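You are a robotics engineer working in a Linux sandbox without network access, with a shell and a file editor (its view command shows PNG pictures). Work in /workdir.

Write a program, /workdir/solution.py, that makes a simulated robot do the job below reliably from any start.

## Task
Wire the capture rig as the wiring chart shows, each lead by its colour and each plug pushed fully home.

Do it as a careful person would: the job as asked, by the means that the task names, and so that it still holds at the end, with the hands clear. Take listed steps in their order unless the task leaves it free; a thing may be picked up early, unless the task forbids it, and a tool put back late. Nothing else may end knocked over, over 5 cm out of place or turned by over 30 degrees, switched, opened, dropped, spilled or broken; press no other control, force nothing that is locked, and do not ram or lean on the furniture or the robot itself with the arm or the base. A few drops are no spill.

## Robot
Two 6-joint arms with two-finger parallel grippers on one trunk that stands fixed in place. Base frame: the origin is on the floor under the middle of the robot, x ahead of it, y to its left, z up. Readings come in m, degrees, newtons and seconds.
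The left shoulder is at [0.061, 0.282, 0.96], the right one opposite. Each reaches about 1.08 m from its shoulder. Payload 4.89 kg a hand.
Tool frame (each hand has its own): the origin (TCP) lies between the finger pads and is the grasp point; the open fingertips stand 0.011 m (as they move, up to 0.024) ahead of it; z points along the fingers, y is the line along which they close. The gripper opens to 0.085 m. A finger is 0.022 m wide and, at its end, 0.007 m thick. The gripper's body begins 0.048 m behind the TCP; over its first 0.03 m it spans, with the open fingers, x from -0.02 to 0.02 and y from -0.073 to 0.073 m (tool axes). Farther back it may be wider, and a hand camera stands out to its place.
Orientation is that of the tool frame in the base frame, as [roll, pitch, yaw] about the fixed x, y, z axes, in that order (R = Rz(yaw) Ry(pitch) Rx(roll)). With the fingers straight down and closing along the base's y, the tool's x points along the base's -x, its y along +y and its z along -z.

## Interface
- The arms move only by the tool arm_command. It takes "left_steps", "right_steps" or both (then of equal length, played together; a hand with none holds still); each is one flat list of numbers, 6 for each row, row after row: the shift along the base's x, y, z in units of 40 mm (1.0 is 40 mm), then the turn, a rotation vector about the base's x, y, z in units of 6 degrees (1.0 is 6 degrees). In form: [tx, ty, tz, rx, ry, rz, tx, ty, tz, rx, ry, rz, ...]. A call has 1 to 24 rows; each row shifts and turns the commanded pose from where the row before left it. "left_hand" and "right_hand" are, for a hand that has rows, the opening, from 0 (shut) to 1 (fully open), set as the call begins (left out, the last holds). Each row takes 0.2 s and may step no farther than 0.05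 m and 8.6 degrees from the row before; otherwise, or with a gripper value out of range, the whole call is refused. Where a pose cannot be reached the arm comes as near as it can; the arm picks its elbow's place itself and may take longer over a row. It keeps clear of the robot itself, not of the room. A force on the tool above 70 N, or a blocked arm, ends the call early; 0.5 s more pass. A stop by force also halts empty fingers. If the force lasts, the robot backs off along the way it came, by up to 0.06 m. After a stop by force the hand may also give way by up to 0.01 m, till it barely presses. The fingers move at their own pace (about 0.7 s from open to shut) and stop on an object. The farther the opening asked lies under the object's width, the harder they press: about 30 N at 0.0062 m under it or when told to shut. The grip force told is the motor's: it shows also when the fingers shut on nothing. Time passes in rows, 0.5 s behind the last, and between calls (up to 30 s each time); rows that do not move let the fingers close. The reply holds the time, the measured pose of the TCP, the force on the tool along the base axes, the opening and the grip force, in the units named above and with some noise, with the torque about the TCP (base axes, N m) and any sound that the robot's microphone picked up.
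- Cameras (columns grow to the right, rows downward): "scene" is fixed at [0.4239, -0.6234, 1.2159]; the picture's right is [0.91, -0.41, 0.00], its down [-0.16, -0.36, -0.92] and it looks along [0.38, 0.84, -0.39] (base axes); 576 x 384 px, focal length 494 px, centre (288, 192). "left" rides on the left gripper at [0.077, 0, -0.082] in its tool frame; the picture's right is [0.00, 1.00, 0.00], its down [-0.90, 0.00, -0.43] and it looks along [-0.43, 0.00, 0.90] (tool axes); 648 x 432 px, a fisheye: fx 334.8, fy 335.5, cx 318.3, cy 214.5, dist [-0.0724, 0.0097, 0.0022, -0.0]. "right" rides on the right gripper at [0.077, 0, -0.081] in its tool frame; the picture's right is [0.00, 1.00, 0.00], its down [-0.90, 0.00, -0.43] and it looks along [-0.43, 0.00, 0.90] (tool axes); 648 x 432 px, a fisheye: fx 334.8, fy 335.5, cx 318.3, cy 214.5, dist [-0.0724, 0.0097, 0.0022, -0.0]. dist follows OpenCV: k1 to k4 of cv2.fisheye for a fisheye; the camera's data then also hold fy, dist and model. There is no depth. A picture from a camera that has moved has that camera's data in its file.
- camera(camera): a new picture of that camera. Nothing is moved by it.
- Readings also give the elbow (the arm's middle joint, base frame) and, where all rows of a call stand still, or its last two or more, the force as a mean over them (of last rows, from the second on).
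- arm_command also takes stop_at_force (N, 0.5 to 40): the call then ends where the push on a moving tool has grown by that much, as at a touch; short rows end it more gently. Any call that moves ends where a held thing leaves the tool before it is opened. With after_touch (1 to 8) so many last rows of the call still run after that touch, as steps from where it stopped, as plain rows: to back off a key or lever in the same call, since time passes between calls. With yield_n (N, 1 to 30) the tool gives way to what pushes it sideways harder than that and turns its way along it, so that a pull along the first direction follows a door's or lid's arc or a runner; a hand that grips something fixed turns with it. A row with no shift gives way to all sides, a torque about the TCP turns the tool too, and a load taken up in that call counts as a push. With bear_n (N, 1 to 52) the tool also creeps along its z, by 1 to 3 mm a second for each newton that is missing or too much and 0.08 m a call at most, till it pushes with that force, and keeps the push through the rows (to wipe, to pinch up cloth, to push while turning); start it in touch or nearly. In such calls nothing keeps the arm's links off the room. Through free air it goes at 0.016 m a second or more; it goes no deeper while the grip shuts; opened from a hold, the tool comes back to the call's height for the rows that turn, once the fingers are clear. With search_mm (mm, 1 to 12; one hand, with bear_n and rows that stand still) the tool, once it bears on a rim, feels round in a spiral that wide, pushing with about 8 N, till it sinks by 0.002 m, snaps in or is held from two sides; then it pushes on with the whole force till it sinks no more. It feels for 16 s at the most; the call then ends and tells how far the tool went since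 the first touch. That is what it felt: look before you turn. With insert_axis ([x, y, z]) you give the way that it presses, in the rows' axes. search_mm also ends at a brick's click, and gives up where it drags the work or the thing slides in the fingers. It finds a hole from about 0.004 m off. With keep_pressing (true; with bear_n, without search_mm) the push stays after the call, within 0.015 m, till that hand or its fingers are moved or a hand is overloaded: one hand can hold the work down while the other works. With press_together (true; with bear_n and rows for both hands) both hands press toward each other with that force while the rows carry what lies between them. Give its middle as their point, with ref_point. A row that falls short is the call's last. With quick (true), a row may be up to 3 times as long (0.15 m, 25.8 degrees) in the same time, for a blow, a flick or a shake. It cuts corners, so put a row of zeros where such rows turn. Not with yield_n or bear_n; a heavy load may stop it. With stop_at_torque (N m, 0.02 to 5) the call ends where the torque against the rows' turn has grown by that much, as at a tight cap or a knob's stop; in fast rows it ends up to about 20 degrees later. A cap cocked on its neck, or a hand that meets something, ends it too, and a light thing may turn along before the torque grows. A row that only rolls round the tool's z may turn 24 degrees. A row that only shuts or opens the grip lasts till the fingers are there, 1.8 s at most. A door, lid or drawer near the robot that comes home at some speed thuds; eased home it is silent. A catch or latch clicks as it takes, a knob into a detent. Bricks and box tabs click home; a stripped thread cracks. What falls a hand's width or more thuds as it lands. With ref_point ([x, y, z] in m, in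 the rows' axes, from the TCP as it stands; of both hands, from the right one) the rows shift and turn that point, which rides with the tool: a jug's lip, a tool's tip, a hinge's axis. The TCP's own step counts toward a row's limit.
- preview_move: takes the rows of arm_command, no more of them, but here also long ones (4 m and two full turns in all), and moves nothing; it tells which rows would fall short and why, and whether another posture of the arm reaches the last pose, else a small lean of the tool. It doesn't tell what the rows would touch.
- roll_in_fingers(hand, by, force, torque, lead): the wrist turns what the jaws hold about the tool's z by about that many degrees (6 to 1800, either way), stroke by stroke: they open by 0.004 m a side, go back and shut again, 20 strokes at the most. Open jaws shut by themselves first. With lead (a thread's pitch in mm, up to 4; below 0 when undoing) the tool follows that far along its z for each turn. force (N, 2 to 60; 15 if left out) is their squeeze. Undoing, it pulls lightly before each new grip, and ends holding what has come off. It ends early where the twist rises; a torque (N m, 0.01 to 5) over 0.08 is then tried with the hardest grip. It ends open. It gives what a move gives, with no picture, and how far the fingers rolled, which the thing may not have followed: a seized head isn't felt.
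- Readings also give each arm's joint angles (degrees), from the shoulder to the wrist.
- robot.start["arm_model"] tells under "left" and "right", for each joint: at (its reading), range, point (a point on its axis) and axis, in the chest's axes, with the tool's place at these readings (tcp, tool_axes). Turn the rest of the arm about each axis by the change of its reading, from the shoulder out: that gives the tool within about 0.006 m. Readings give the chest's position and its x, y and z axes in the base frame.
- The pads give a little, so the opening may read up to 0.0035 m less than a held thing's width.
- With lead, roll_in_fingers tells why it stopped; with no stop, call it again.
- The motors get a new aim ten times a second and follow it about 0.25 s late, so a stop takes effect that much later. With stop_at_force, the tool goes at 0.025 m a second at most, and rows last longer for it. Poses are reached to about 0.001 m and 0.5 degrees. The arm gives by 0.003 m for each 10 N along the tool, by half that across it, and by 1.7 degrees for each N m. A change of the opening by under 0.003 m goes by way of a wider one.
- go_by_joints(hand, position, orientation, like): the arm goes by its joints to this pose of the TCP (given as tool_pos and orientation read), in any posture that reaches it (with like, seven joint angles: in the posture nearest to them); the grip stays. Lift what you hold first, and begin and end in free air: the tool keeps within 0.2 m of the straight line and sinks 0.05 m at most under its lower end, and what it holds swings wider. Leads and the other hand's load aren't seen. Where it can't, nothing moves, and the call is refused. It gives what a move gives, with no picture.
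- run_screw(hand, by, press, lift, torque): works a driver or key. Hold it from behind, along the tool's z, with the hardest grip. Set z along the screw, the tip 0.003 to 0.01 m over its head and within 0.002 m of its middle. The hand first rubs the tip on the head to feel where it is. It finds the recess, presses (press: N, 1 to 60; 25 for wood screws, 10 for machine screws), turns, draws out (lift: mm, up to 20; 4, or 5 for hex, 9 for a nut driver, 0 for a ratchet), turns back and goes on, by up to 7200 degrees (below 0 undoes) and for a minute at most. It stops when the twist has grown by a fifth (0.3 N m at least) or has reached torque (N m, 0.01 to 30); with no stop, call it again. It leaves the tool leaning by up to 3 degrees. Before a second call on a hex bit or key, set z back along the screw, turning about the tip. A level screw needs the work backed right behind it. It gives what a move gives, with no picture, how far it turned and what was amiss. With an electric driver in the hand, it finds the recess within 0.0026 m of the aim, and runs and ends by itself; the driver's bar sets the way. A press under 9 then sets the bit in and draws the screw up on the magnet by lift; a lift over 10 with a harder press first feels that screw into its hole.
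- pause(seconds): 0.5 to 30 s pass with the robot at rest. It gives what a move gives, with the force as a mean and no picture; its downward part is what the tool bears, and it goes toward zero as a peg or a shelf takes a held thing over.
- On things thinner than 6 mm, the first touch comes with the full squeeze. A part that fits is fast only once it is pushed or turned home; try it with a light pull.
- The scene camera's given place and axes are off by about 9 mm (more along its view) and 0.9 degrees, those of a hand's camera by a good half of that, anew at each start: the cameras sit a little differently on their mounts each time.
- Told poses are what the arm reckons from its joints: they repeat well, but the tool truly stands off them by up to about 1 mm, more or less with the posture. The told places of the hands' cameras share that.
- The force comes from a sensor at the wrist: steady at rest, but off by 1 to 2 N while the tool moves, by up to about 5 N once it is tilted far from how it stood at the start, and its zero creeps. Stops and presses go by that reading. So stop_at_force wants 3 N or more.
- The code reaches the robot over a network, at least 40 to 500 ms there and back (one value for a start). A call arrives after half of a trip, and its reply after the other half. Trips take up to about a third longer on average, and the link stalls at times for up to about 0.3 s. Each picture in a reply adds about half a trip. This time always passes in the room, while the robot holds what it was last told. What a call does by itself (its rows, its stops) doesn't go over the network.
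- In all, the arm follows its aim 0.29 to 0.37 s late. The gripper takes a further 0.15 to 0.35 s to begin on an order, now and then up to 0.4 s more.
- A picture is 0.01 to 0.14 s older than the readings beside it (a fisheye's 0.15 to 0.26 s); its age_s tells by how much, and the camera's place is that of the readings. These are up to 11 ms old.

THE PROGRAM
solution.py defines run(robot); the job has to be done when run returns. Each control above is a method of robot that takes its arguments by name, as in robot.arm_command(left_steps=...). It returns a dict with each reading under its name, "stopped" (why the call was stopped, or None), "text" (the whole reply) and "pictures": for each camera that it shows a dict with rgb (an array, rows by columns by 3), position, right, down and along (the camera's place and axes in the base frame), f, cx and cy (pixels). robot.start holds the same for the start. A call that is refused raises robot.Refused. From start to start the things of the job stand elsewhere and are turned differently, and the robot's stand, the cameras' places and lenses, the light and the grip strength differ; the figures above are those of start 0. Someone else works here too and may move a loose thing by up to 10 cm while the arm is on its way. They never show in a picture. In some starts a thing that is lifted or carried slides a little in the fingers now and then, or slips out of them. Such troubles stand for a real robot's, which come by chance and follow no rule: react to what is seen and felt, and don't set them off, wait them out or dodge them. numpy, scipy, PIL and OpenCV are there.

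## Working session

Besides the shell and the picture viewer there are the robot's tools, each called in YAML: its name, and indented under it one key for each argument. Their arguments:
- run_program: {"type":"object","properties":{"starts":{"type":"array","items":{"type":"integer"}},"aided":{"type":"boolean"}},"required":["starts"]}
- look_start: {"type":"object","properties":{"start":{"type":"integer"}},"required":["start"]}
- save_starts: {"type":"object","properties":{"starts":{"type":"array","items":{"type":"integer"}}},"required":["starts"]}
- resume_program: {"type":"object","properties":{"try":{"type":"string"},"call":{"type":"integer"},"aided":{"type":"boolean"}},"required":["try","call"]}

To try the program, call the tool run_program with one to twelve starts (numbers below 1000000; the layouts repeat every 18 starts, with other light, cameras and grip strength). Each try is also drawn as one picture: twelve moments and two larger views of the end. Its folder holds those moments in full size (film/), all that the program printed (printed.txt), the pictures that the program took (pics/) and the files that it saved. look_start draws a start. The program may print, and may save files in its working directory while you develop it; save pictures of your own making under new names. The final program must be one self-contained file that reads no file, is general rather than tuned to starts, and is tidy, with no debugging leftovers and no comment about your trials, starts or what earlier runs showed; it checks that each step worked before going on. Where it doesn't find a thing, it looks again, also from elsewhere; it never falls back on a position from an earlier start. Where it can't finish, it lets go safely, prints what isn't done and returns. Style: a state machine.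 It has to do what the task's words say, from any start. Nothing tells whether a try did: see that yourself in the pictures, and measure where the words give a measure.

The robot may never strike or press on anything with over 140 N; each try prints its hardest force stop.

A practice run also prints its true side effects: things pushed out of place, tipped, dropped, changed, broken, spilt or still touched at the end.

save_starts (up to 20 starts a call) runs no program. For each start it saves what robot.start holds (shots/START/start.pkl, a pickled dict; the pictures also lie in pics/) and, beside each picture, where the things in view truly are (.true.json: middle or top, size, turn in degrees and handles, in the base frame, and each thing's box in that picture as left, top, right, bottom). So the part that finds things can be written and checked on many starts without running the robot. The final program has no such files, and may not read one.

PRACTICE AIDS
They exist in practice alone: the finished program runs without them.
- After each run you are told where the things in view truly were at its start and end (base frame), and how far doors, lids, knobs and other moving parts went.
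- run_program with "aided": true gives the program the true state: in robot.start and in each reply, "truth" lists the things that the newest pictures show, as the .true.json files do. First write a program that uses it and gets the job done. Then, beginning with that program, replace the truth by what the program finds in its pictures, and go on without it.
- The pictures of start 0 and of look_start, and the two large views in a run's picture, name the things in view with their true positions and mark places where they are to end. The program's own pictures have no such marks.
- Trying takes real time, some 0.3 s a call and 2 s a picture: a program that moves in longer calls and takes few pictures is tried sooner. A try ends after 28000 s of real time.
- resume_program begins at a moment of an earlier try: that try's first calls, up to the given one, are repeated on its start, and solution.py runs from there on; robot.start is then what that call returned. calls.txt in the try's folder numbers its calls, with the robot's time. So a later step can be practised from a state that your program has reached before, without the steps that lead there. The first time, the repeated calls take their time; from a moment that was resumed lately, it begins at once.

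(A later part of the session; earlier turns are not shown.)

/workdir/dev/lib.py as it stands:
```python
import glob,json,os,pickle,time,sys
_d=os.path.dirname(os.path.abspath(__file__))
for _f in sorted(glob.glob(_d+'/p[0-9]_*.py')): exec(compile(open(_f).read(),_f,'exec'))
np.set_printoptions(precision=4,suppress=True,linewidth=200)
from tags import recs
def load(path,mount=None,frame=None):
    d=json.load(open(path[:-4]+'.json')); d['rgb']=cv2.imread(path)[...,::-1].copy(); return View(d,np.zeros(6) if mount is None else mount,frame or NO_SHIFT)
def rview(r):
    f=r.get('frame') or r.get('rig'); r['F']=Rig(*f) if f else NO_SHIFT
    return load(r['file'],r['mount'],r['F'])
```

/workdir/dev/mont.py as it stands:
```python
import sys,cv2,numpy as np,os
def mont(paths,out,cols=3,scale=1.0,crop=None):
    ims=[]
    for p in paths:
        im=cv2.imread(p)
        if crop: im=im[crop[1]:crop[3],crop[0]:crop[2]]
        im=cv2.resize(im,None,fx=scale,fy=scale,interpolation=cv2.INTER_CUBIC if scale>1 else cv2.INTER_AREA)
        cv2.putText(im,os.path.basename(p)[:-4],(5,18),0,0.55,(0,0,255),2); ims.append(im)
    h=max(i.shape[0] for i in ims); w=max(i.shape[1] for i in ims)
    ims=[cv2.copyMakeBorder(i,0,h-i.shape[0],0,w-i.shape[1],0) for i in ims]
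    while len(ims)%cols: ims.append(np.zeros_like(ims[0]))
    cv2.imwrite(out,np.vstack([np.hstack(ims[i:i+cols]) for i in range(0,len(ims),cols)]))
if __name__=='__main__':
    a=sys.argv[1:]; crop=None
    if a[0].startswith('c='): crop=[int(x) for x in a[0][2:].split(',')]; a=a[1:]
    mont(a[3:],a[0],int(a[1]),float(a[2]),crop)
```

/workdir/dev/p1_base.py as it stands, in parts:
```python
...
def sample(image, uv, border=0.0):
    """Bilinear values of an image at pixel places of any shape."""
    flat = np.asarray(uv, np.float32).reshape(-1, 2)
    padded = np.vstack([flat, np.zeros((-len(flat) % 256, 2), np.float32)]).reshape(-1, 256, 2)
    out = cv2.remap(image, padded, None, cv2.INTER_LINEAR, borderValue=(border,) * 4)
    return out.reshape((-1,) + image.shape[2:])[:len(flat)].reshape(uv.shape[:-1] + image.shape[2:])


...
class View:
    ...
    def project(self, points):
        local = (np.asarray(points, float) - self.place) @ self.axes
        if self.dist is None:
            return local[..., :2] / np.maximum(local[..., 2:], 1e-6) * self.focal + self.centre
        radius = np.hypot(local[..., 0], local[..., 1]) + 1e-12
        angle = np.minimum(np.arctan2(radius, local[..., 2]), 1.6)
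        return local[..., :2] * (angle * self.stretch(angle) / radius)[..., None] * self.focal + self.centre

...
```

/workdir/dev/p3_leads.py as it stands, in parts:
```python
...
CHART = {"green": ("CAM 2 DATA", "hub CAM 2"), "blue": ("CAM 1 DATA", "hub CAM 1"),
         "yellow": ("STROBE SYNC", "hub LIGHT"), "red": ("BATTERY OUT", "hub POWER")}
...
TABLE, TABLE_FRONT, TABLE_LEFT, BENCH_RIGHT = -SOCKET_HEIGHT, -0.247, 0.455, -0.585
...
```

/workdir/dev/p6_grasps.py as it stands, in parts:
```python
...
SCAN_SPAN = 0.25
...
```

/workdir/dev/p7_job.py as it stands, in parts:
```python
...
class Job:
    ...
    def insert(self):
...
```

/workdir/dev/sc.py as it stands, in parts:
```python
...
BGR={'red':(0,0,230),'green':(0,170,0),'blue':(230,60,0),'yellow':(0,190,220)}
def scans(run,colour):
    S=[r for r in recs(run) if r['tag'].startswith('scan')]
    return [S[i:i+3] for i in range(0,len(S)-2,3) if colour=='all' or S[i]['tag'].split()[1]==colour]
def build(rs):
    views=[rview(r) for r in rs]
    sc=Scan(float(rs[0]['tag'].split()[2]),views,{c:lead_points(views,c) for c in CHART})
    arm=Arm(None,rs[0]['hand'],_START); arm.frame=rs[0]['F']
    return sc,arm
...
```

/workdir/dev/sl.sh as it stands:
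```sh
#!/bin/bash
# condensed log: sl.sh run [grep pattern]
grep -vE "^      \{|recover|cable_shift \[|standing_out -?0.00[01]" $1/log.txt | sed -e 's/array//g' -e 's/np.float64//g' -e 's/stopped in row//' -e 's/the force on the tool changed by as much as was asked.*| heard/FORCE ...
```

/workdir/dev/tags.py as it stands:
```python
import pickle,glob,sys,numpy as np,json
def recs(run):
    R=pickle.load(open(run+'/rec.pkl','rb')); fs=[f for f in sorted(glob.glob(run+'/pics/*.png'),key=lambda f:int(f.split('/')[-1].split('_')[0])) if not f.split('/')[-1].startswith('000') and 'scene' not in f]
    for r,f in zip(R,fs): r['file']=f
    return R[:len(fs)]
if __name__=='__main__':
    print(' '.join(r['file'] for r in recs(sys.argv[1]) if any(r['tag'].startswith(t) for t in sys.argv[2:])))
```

View /workdir/v/a.png

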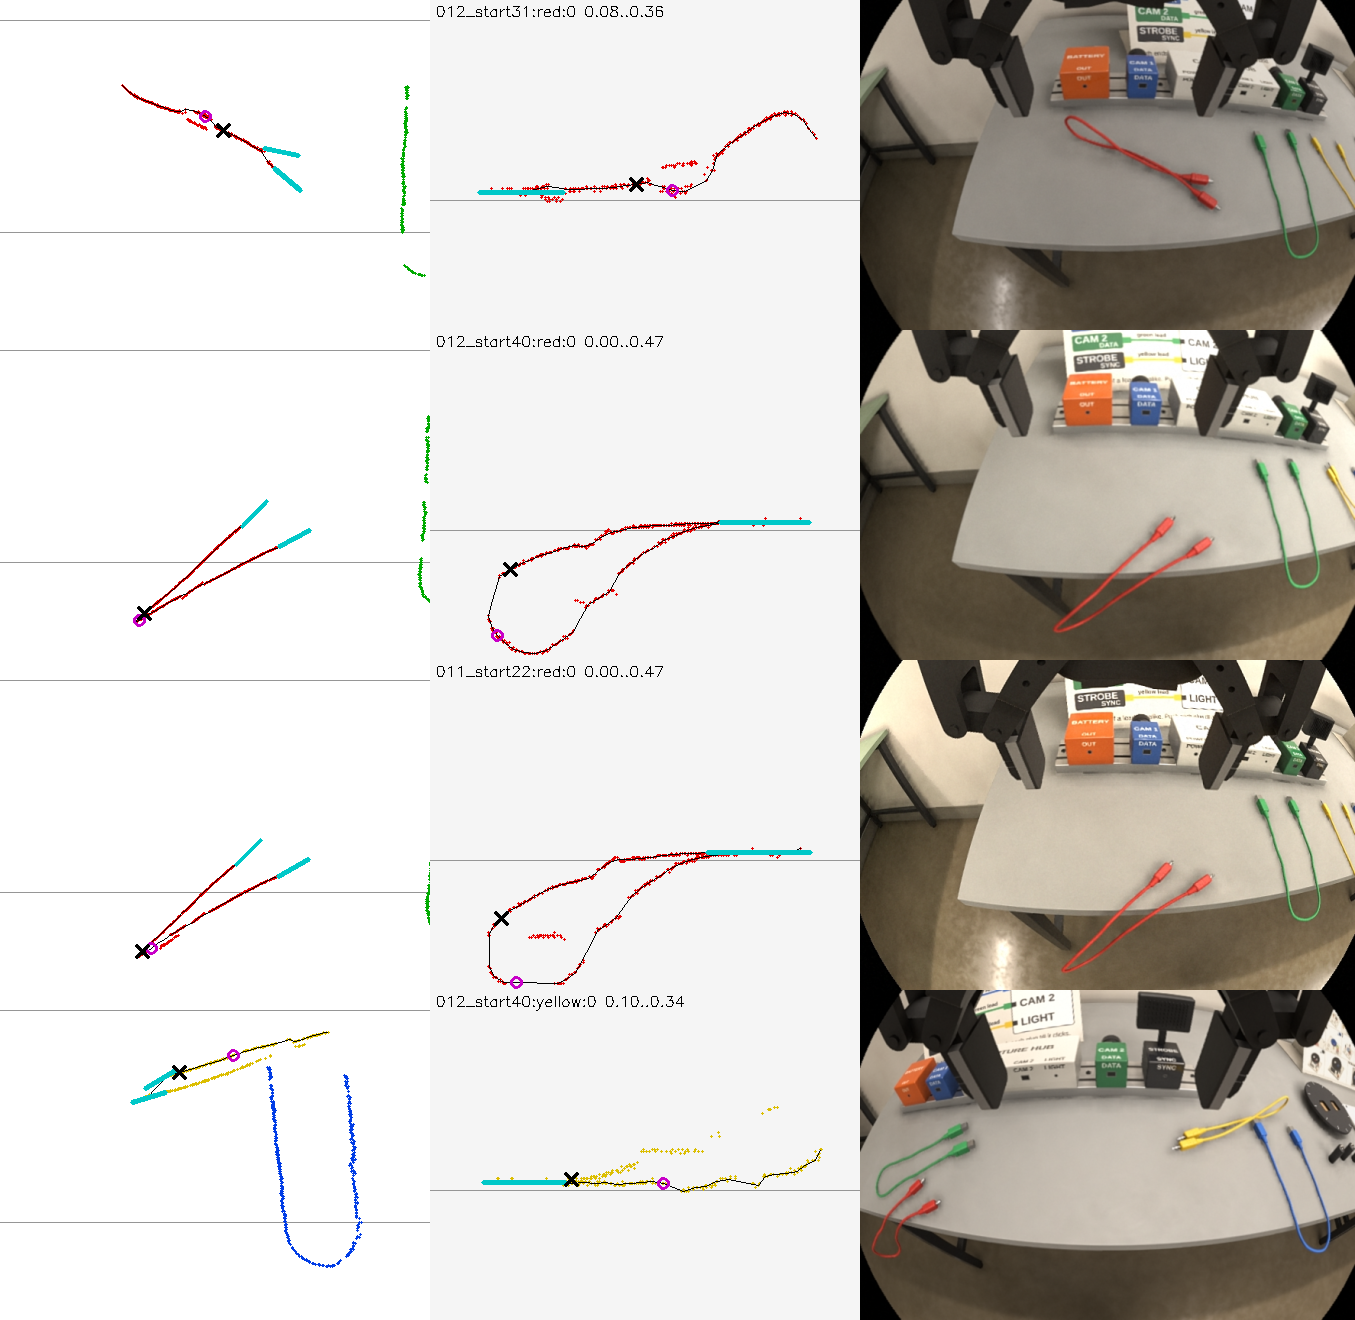

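```bash
cd /workdir; python3 - <<'E'
import sys; sys.path.insert(0,'dev')
from tags import recs
from mont import mont
f=[]
for run in ('012_start31','012_start40','011_start26','012_start46'):
    S=[r['file'] for r in recs('runs/'+run) if r['tag'].startswith('scan')][1::3]
    f+=S[:2]+S[3:5]
mont(f,'v/a.png',4,0.72)
import cv2
E
for r in 012_start31 012_start40 011_start26 012_start46; do ./dev/sl.sh runs/$r "choose" 100 | head -5; done
```

```text
[34-34 t=47 cpu=0.0] choose right -> FIND ('blue', -0.47)
[52-52 t=95 cpu=0.0] choose right -> FIND ('yellow', -0.3)
[70-70 t=142 cpu=0.0] choose right -> FIND ('green', -0.09)
[89-89 t=193 cpu=0.0] choose left -> FIND ('red', 0.3)
[107-107 t=243 cpu=0.0] choose left -> FIND ('blue', 0.09)
[34-34 t=56 cpu=0.0] choose right -> FIND ('blue', -0.47)
[53-53 t=109 cpu=0.0] choose right -> FIND ('yellow', -0.3)
[77-77 t=174 cpu=0.0] choose right -> FIND ('green', -0.09)
[96-96 t=226 cpu=0.0] choose left -> FIND ('red', 0.3)
[113-113 t=276 cpu=0.0] choose left -> FIND ('blue', 0.09)
[34-34 t=59 cpu=0.0] choose right -> FIND ('blue', -0.48)
[53-53 t=118 cpu=0.0] choose right -> FIND ('yellow', -0.32)
[71-71 t=173 cpu=0.0] choose right -> FIND ('green', -0.09)
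[91-91 t=230 cpu=0.0] choose left -> FIND ('red', 0.32)
[108-108 t=281 cpu=0.0] choose left -> FIND ('blue', 0.09)
[34-34 t=48 cpu=0.0] choose right -> FIND ('blue', -0.47)
[53-53 t=97 cpu=0.0] choose right -> FIND ('yellow', -0.3)
[77-77 t=156 cpu=0.0] choose right -> FIND ('green', -0.09)
[96-96 t=205 cpu=0.0] choose left -> FIND ('red', 0.3)
[114-114 t=253 cpu=0.0] choose left -> FIND ('blue', 0.09)
```

View /workdir/v/a.png

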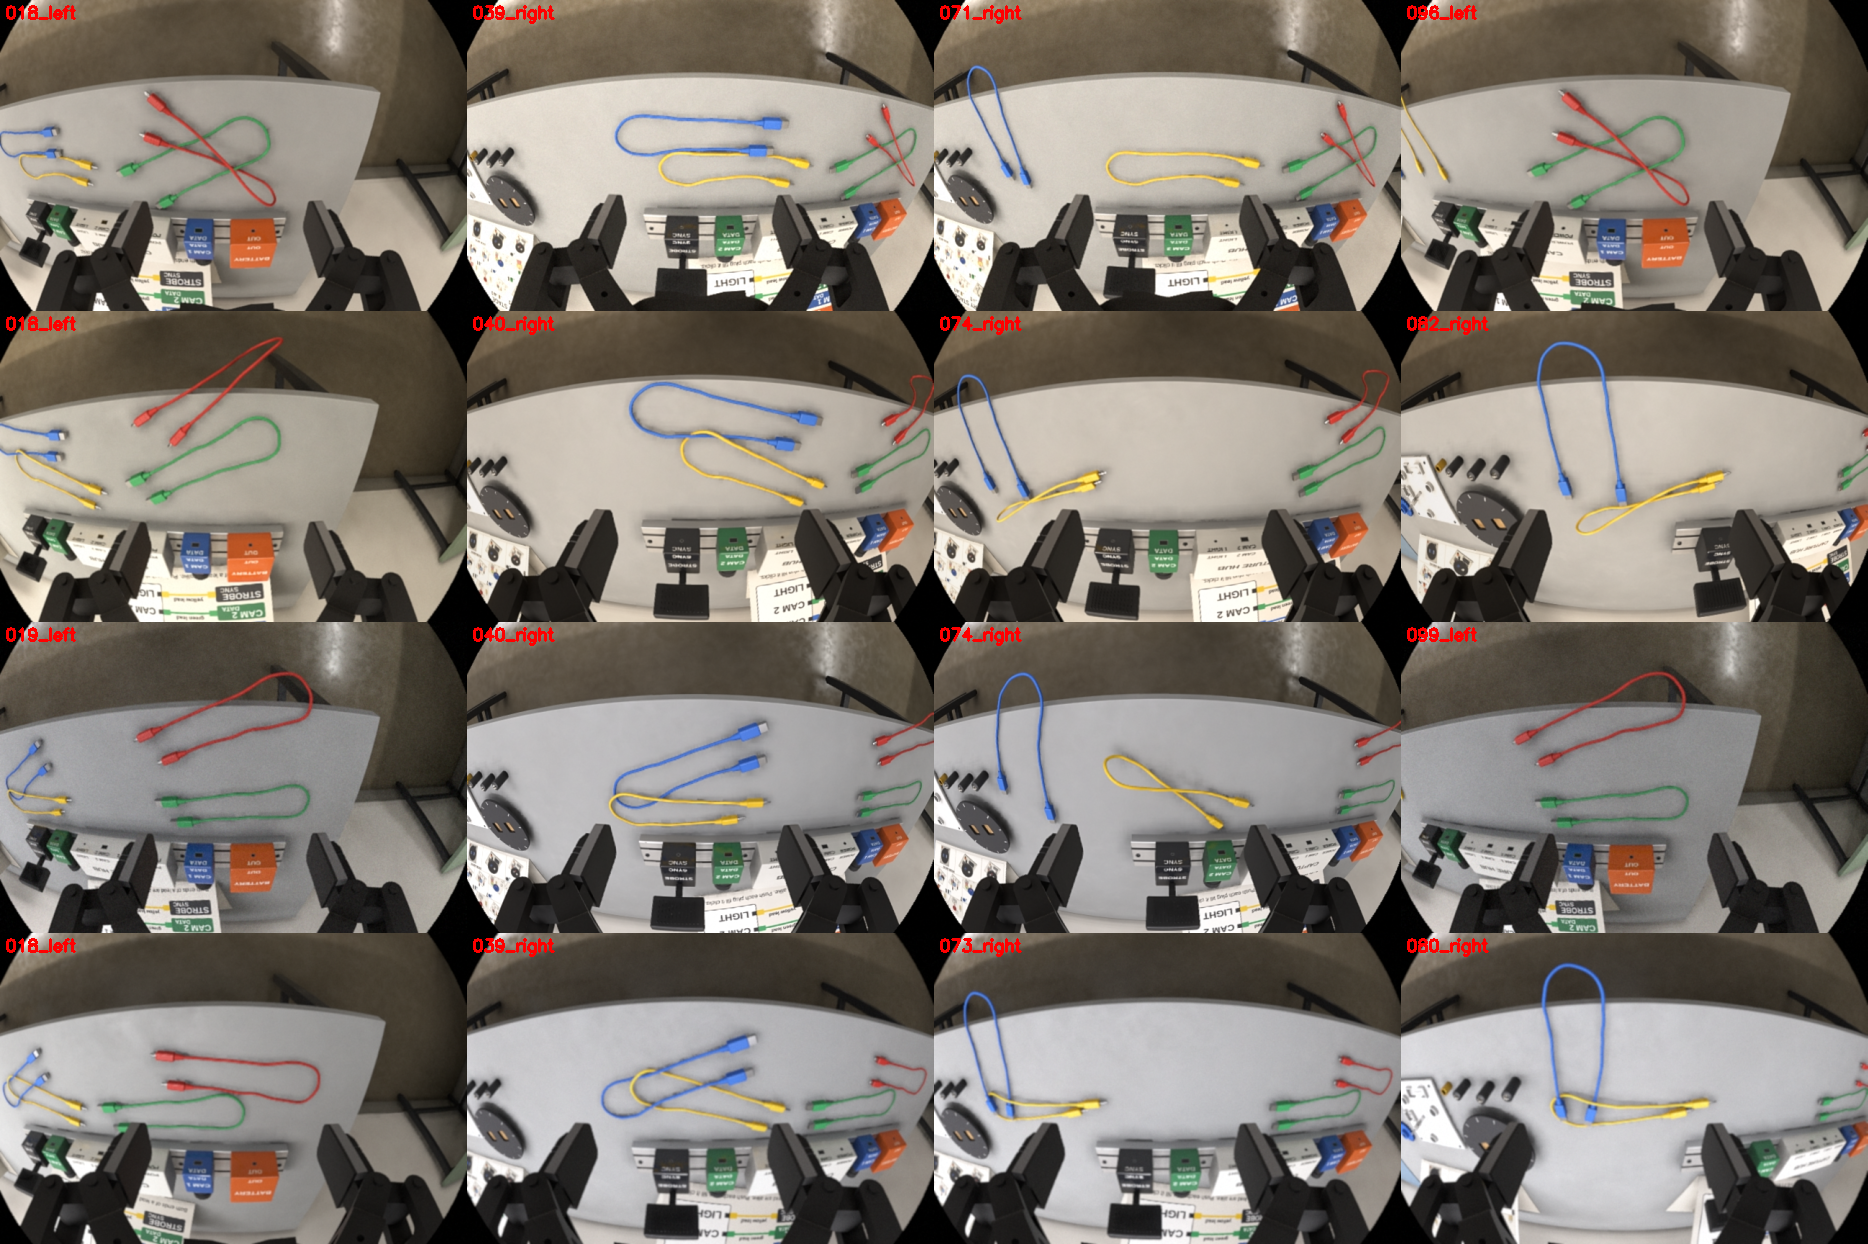

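```bash
cd /workdir; ./dev/sl.sh runs/011_start22 "plan_cable|SETBACK red" 170 | head -12;  ./dev/sl.sh runs/011_start26 "plan_cable" 170 | head -6; python3 - <<'E'
import sys; sys.path.insert(0,'dev')
from tags import recs
from mont import mont
f=[]
S=[r for r in recs('runs/011_start22') if r['tag'].startswith('scan red')]; f+=[r['file'] for r in S[2::3][:4]]
S=[r for r in recs('runs/011_start26') if r['tag'].startswith('scan yellow')]; f+=[r['file'] for r in S[1::3][:2]]
S=[r for r in recs('runs/012_start40') if r['tag'].startswith('scan red')]; f+=[r['file'] for r in S[2::3][1:3]]
mont(f,'v/a.png',4,0.72)
E
./dev/sl.sh runs/012_start40 "plan_cable left|SETBACK red" 170 | head -8
```

```text
[40-40 t=53 cpu=0.1] plan_cable right -> TAKE_CABLE (([ -0.2191, -0.3085, -0.0282, -28.7814, 0. , 0. ]), 0.219, 0.221, (-90.0), -0.48)
[58-58 t=100 cpu=0.1] plan_cable right -> TAKE_CABLE (([ -0.1925, -0.2242, -0.0282, -41.6814, 0. , 0. ]), 0.22, 0.22, (-90.0), -0.32)
[77-77 t=146 cpu=0.1] plan_cable left -> TAKE_CABLE (([-0.1963, 0.2877, -0.0282, 35.3106, 0. , 0. ]), 0.219, 0.221, (90.0), -0.09)
[95-95 t=192 cpu=0.0] plan_cable left -> TAKE_CABLE (([ -0.3151, 0.2858, -0.0775, -46.6886, 0. , 0. ]), 0.161, 0.279, (90.0), 0.32)
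[115-115 t=244 cpu=0.1] plan_cable right -> TAKE_CABLE (([-0.2996, -0.4815, -0.0372, 86.5774, 0. , 0. ]), 0.22, 0.22, (90.0), 0.09)
 SETBACK red no plug lies ready to be taken; laying it anew
 SETBACK red no place to take its cable
[264-264 t=573 cpu=0.0] plan_cable left -> RECOVER None
 SETBACK red no plug lies ready to be taken; laying it anew
 SETBACK red no place to take its cable
[270-270 t=581 cpu=0.0] plan_cable left -> RECOVER None
 SETBACK red no plug lies ready to be taken; laying it anew
[40-40 t=70 cpu=0.1] plan_cable right -> TAKE_CABLE (([-0.064 , -0.3338, -0.0282, 74.8657, 0. , 0. ]), 0.186, 0.254, (-90.0), -0.48)
[59-59 t=129 cpu=0.1] plan_cable right -> TAKE_CABLE (([-0.1637, -0.3332, 0.021 , 52.1454, 0. , 0. ]), 0.202, 0.238, (-90.0), -0.32)
[78-78 t=186 cpu=0.1] plan_cable left -> TAKE_CABLE (([-0.0951, 0.3506, -0.0282, 24.3471, 0. , 0. ]), 0.216, 0.224, (90.0), -0.09)
[97-97 t=241 cpu=0.1] plan_cable left -> TAKE_CABLE (([-0.2727, 0.3231, -0.037 , 31.6627, 0. , 0. ]), 0.217, 0.223, (90.0), 0.32)
[115-115 t=294 cpu=0.1] plan_cable right -> TAKE_CABLE (([-0.2888, -0.4492, -0.0366, 42.8059, 0. , 0. ]), 0.216, 0.224, (90.0), 0.09)
[84-84 t=185 cpu=0.1] plan_cable left -> TAKE_CABLE (([-0.1973, 0.2872, -0.0282, 35.4761, 0. , 0. ]), 0.217, 0.223, 96, ([ 0.0009, -0.0079]), -0.09)
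[102-102 t=236 cpu=0.1] plan_cable left -> TAKE_CABLE (([ -0.3053, 0.2842, -0.0637, -49.8185, 0. , 0. ]), 0.162, 0.278, 5, ([0.0694, 0.0066]), 0.3)
 SETBACK red no plug lies ready to be taken; laying it anew
 SETBACK red no place to take its cable
[323-323 t=822 cpu=0.0] plan_cable left -> RECOVER None
 SETBACK red no plug lies ready to be taken; laying it anew
[329-329 t=833 cpu=0.0] plan_cable left -> TAKE_CABLE (([ -0.0907, 0.0799, 0.0089, -178.3563, 0. , 0. ]), 0.066, 0.066, 0, ([0.07, 0. ]), 0.29000000000000004)
 SETBACK red no plug is fully home in hub POWER
```

View /workdir/v/a.png

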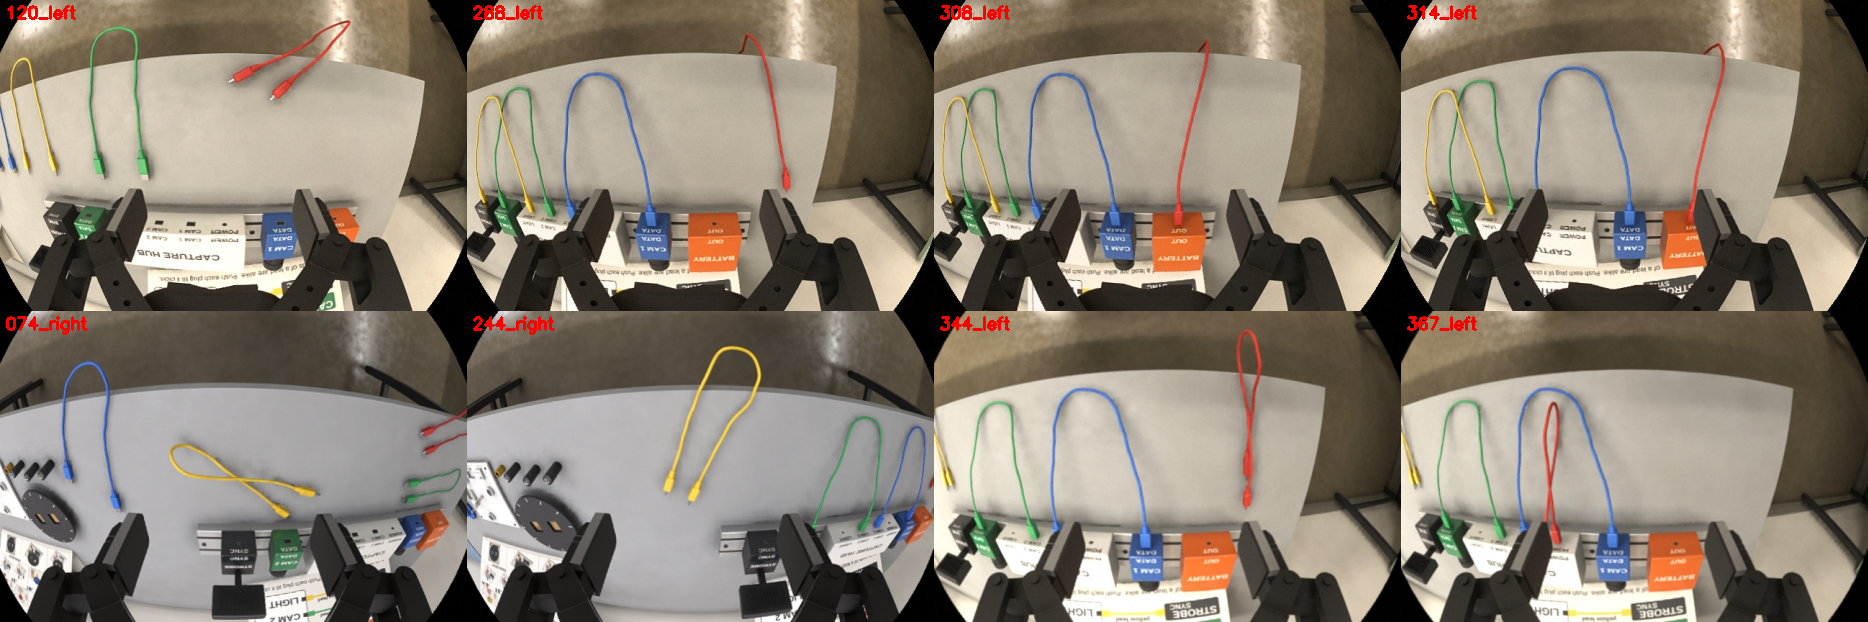

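```bash
cd /workdir; cat > dev/t14.py <<'E'
import sys; sys.path.insert(0,'dev')
from sc import *
K={}
for run in sorted(glob.glob('runs/01[0-2]_start*')):
    known={c:np.zeros((0,4)) for c in CHART}
    for rs in scans(run,'all')[:2]:
        sc,arm=build(rs)
        for c,new in sc.leads.items():
            old=known[c]; known[c]=np.vstack([old[np.abs(old[:,1]-sc.middle)>SCAN_SPAN],new[np.abs(new[:,1]-sc.middle)<=SCAN_SPAN]])
    K[int(run.split('start')[1])]=known
pickle.dump(K,open('v/known.pkl','wb'))
E
python3 dev/t14.py; cat > dev/t15.py <<'E'
import sys; sys.path.insert(0,'dev')
from sc import *
K=pickle.load(open('v/known.pkl','rb')); ims=[]
for n in sorted(K,key=lambda n:n%18):
    k=K[n]; im=np.full((230,620,3),255,np.uint8); o=[]
    allp=sorted([(p[2],c,p) for c in k for p in k[c]],key=lambda t:t[0])
    for z,c,p in allp: cv2.circle(im,(int(280-p[1]*600),int(25-p[0]*600)),1,BGR[c],-1)
    for l in (-.47,-.3,-.09,.09,.3): cv2.line(im,(int(280-l*600),10),(int(280-l*600),25),(0,0,0))
    cv2.line(im,(0,173),(620,173),(150,150,150))
    for a in k:
        for b in k:
            if a<b:
                d,i=cKDTree(k[b][:,:2]).query(k[a][:,:2]); near=d<0.006
                if near.sum(): dz=(k[a][near,2]-k[b][i[near],2])*1e3; o.append(f'{a}-{b} n{near.sum()} {np.round(np.percentile(dz,[10,50,90]),1)}')
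    cv2.putText(im,f'{n} L{n%18}',(5,215),0,.6,(0,0,0),2); ims.append(im)
    print(n,n%18,{c:np.round(np.percentile(p[:,1],[1,99]),2).tolist() for c,p in k.items()},o)
while len(ims)%3: ims.append(ims[0]*0)
cv2.imwrite('v/a.png',np.vstack([np.hstack(ims[i:i+3]) for i in range(0,len(ims),3)]))
r=np.concatenate([k[c][:,3] for k in K.values() for c in k]); print(np.percentile(r,[5,25,50,70,80,85,90,95])*1e3)
E
python3 dev/t15.py
```

```text
0 0 {'green': [0.01, 0.23], 'blue': [-0.2, 0.03], 'yellow': [-0.31, -0.08], 'red': [0.11, 0.35]} ['green-red n2 [6. 6. 6.]', 'blue-yellow n5 [-6.  -6.  -2.4]']
19 1 {'green': [0.09, 0.32], 'blue': [-0.25, -0.02], 'yellow': [-0.28, -0.05], 'red': [0.05, 0.28]} ['green-red n7 [0.  1.5 3. ]']
38 2 {'green': [0.13, 0.35], 'blue': [-0.34, -0.13], 'yellow': [-0.27, -0.03], 'red': [0.12, 0.36]} ['blue-yellow n48 [1.5 3.  5. ]']
22 4 {'green': [0.08, 0.29], 'blue': [-0.31, -0.07], 'yellow': [-0.25, -0.02], 'red': [0.1, 0.29]} ['blue-yellow n38 [-4.5  1.5  3. ]']
40 4 {'green': [0.07, 0.29], 'blue': [-0.31, -0.07], 'yellow': [-0.25, -0.02], 'red': [0.1, 0.29]} ['blue-yellow n40 [-1.7  1.5  3. ]']
41 5 {'green': [0.05, 0.29], 'blue': [-0.3, -0.06], 'yellow': [-0.26, -0.03], 'red': [0.14, 0.36]} []
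42 6 {'green': [0.07, 0.31], 'blue': [-0.23, -0.03], 'yellow': [-0.37, -0.14], 'red': [0.06, 0.29]} ['green-red n19 [4.5 6.  6. ]']
26 8 {'green': [0.12, 0.35], 'blue': [-0.35, -0.15], 'yellow': [-0.37, -0.12], 'red': [0.1, 0.33]} ['blue-yellow n7 [-7.5 -6.  -4.5]']
46 10 {'green': [0.01, 0.24], 'blue': [-0.36, -0.15], 'yellow': [-0.31, -0.07], 'red': [0.13, 0.35]} ['blue-yellow n26 [1.5 3.8 4.5]']
47 11 {'green': [0.05, 0.28], 'blue': [-0.32, -0.08], 'yellow': [-0.27, -0.03], 'red': [0.07, 0.3]} []
48 12 {'green': [0.13, 0.36], 'blue': [-0.21, 0.02], 'yellow': [-0.29, -0.06], 'red': [0.1, 0.31]} []
31 13 {'green': [0.05, 0.28], 'blue': [-0.35, -0.11], 'yellow': [-0.28, -0.04], 'red': [0.1, 0.29]} ['green-red n12 [-31.5 -10.5  -6. ]', 'blue-yellow n30 [-3.  -1.5  0. ]']
50 14 {'green': [0.01, 0.24], 'blue': [-0.32, -0.08], 'yellow': [-0.29, -0.07], 'red': [0.12, 0.35]} ['green-red n27 [-0.6  3.   4.5]']
51 15 {'green': [0.1, 0.32], 'blue': [-0.27, -0.03], 'yellow': [-0.29, -0.07], 'red': [0.06, 0.3]} ['green-red n6 [-6.  -4.5  0.8]', 'blue-yellow n12 [-1.4  3.   4.5]']
52 16 {'green': [0.05, 0.28], 'blue': [-0.34, -0.11], 'yellow': [-0.28, -0.05], 'red': [0.06, 0.29]} []
53 17 {'green': [0.04, 0.25], 'blue': [-0.28, -0.08], 'yellow': [-0.31, -0.09], 'red': [0.06, 0.29]} ['blue-yellow n20 [-6.  -0.8  4.5]']
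[2.1022 2.4449 2.7212 2.921  3.0507 3.1714 3.9968 7.3423]
```

View /workdir/v/a.png

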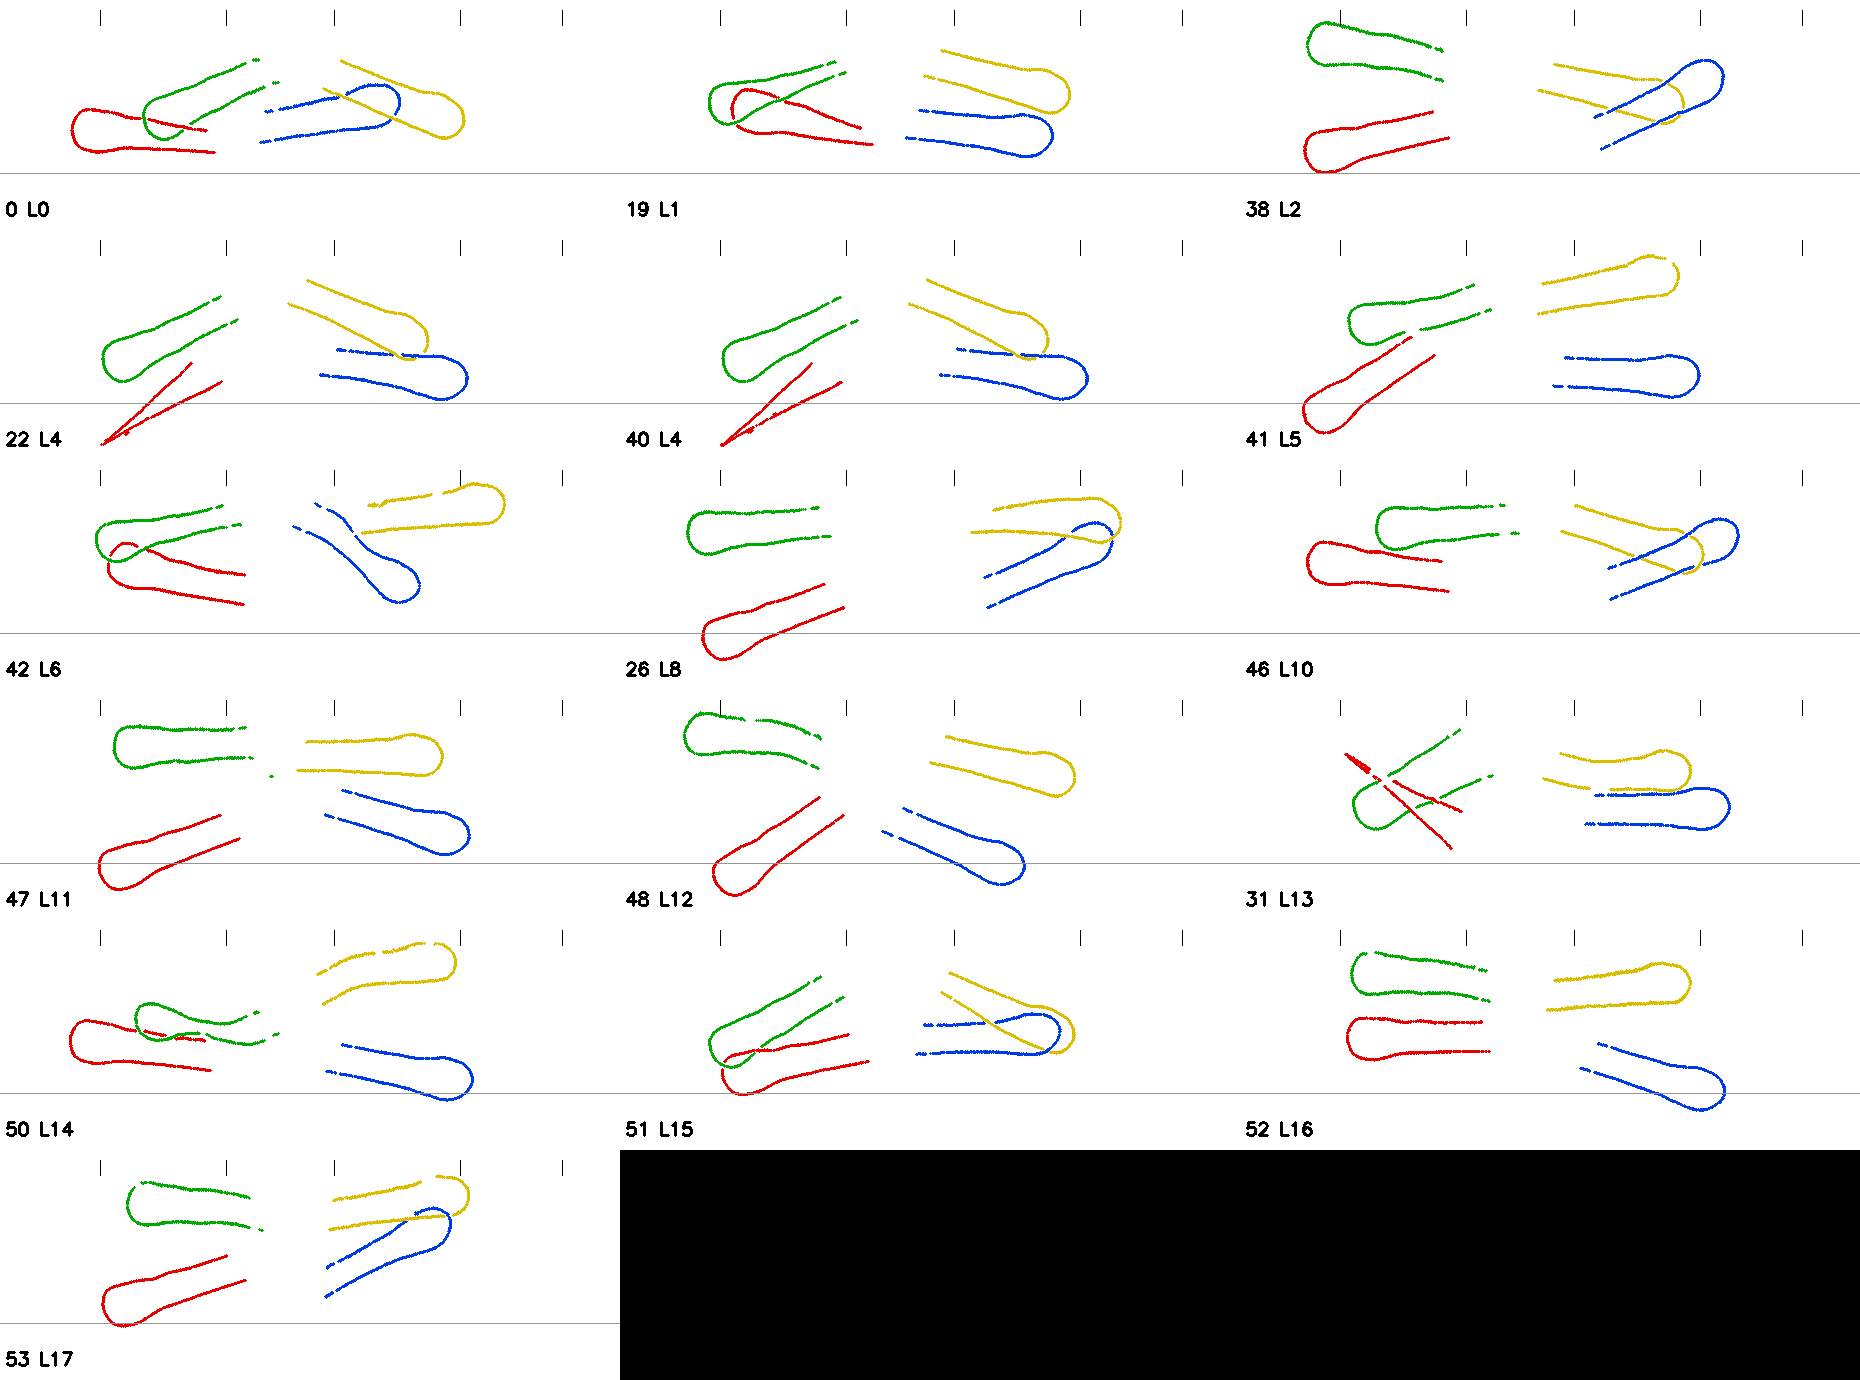

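```bash
cd /workdir; cat > dev/t16.py <<'E'
import sys; sys.path.insert(0,'dev')
from sc import *
K=pickle.load(open('v/known.pkl','rb')); ims=[]
for run,a,b in (('012_start40','blue','yellow'),('012_start46','blue','yellow'),('012_start53','blue','yellow'),('012_start51','blue','yellow'),('012_start38','blue','yellow'),('010_start0','blue','yellow'),('012_start51','green','red'),('011_start19','green','red'),('012_start50','green','red')):
    k=K[int(run.split('start')[1])]; d,i=cKDTree(k[b][:,:2]).query(k[a][:,:2]); c=k[a][d<0.01,:3]; c=(c.min(0)+c.max(0))/2
    rs=scans('runs/'+run,'all')[1 if a=='blue' else 0]; v=min((rview(r) for r in rs),key=lambda v:np.linalg.norm(v.place-c))
    X,Y=np.mgrid[0.06:-0.06:300j,0.1:-0.1:500j]
    im=sample(v.rgb,v.project(np.stack([X+c[0],Y+c[1],0*X+TABLE+0.004],-1)))[...,::-1].copy(); cv2.putText(im,run,(5,18),0,.6,(0,0,0),2); ims.append(im)
cv2.imwrite('v/a.png',np.vstack([np.hstack(ims[i:i+3]) for i in range(0,len(ims),3)]))
E
python3 dev/t16.py
```

```text
(no output)
```

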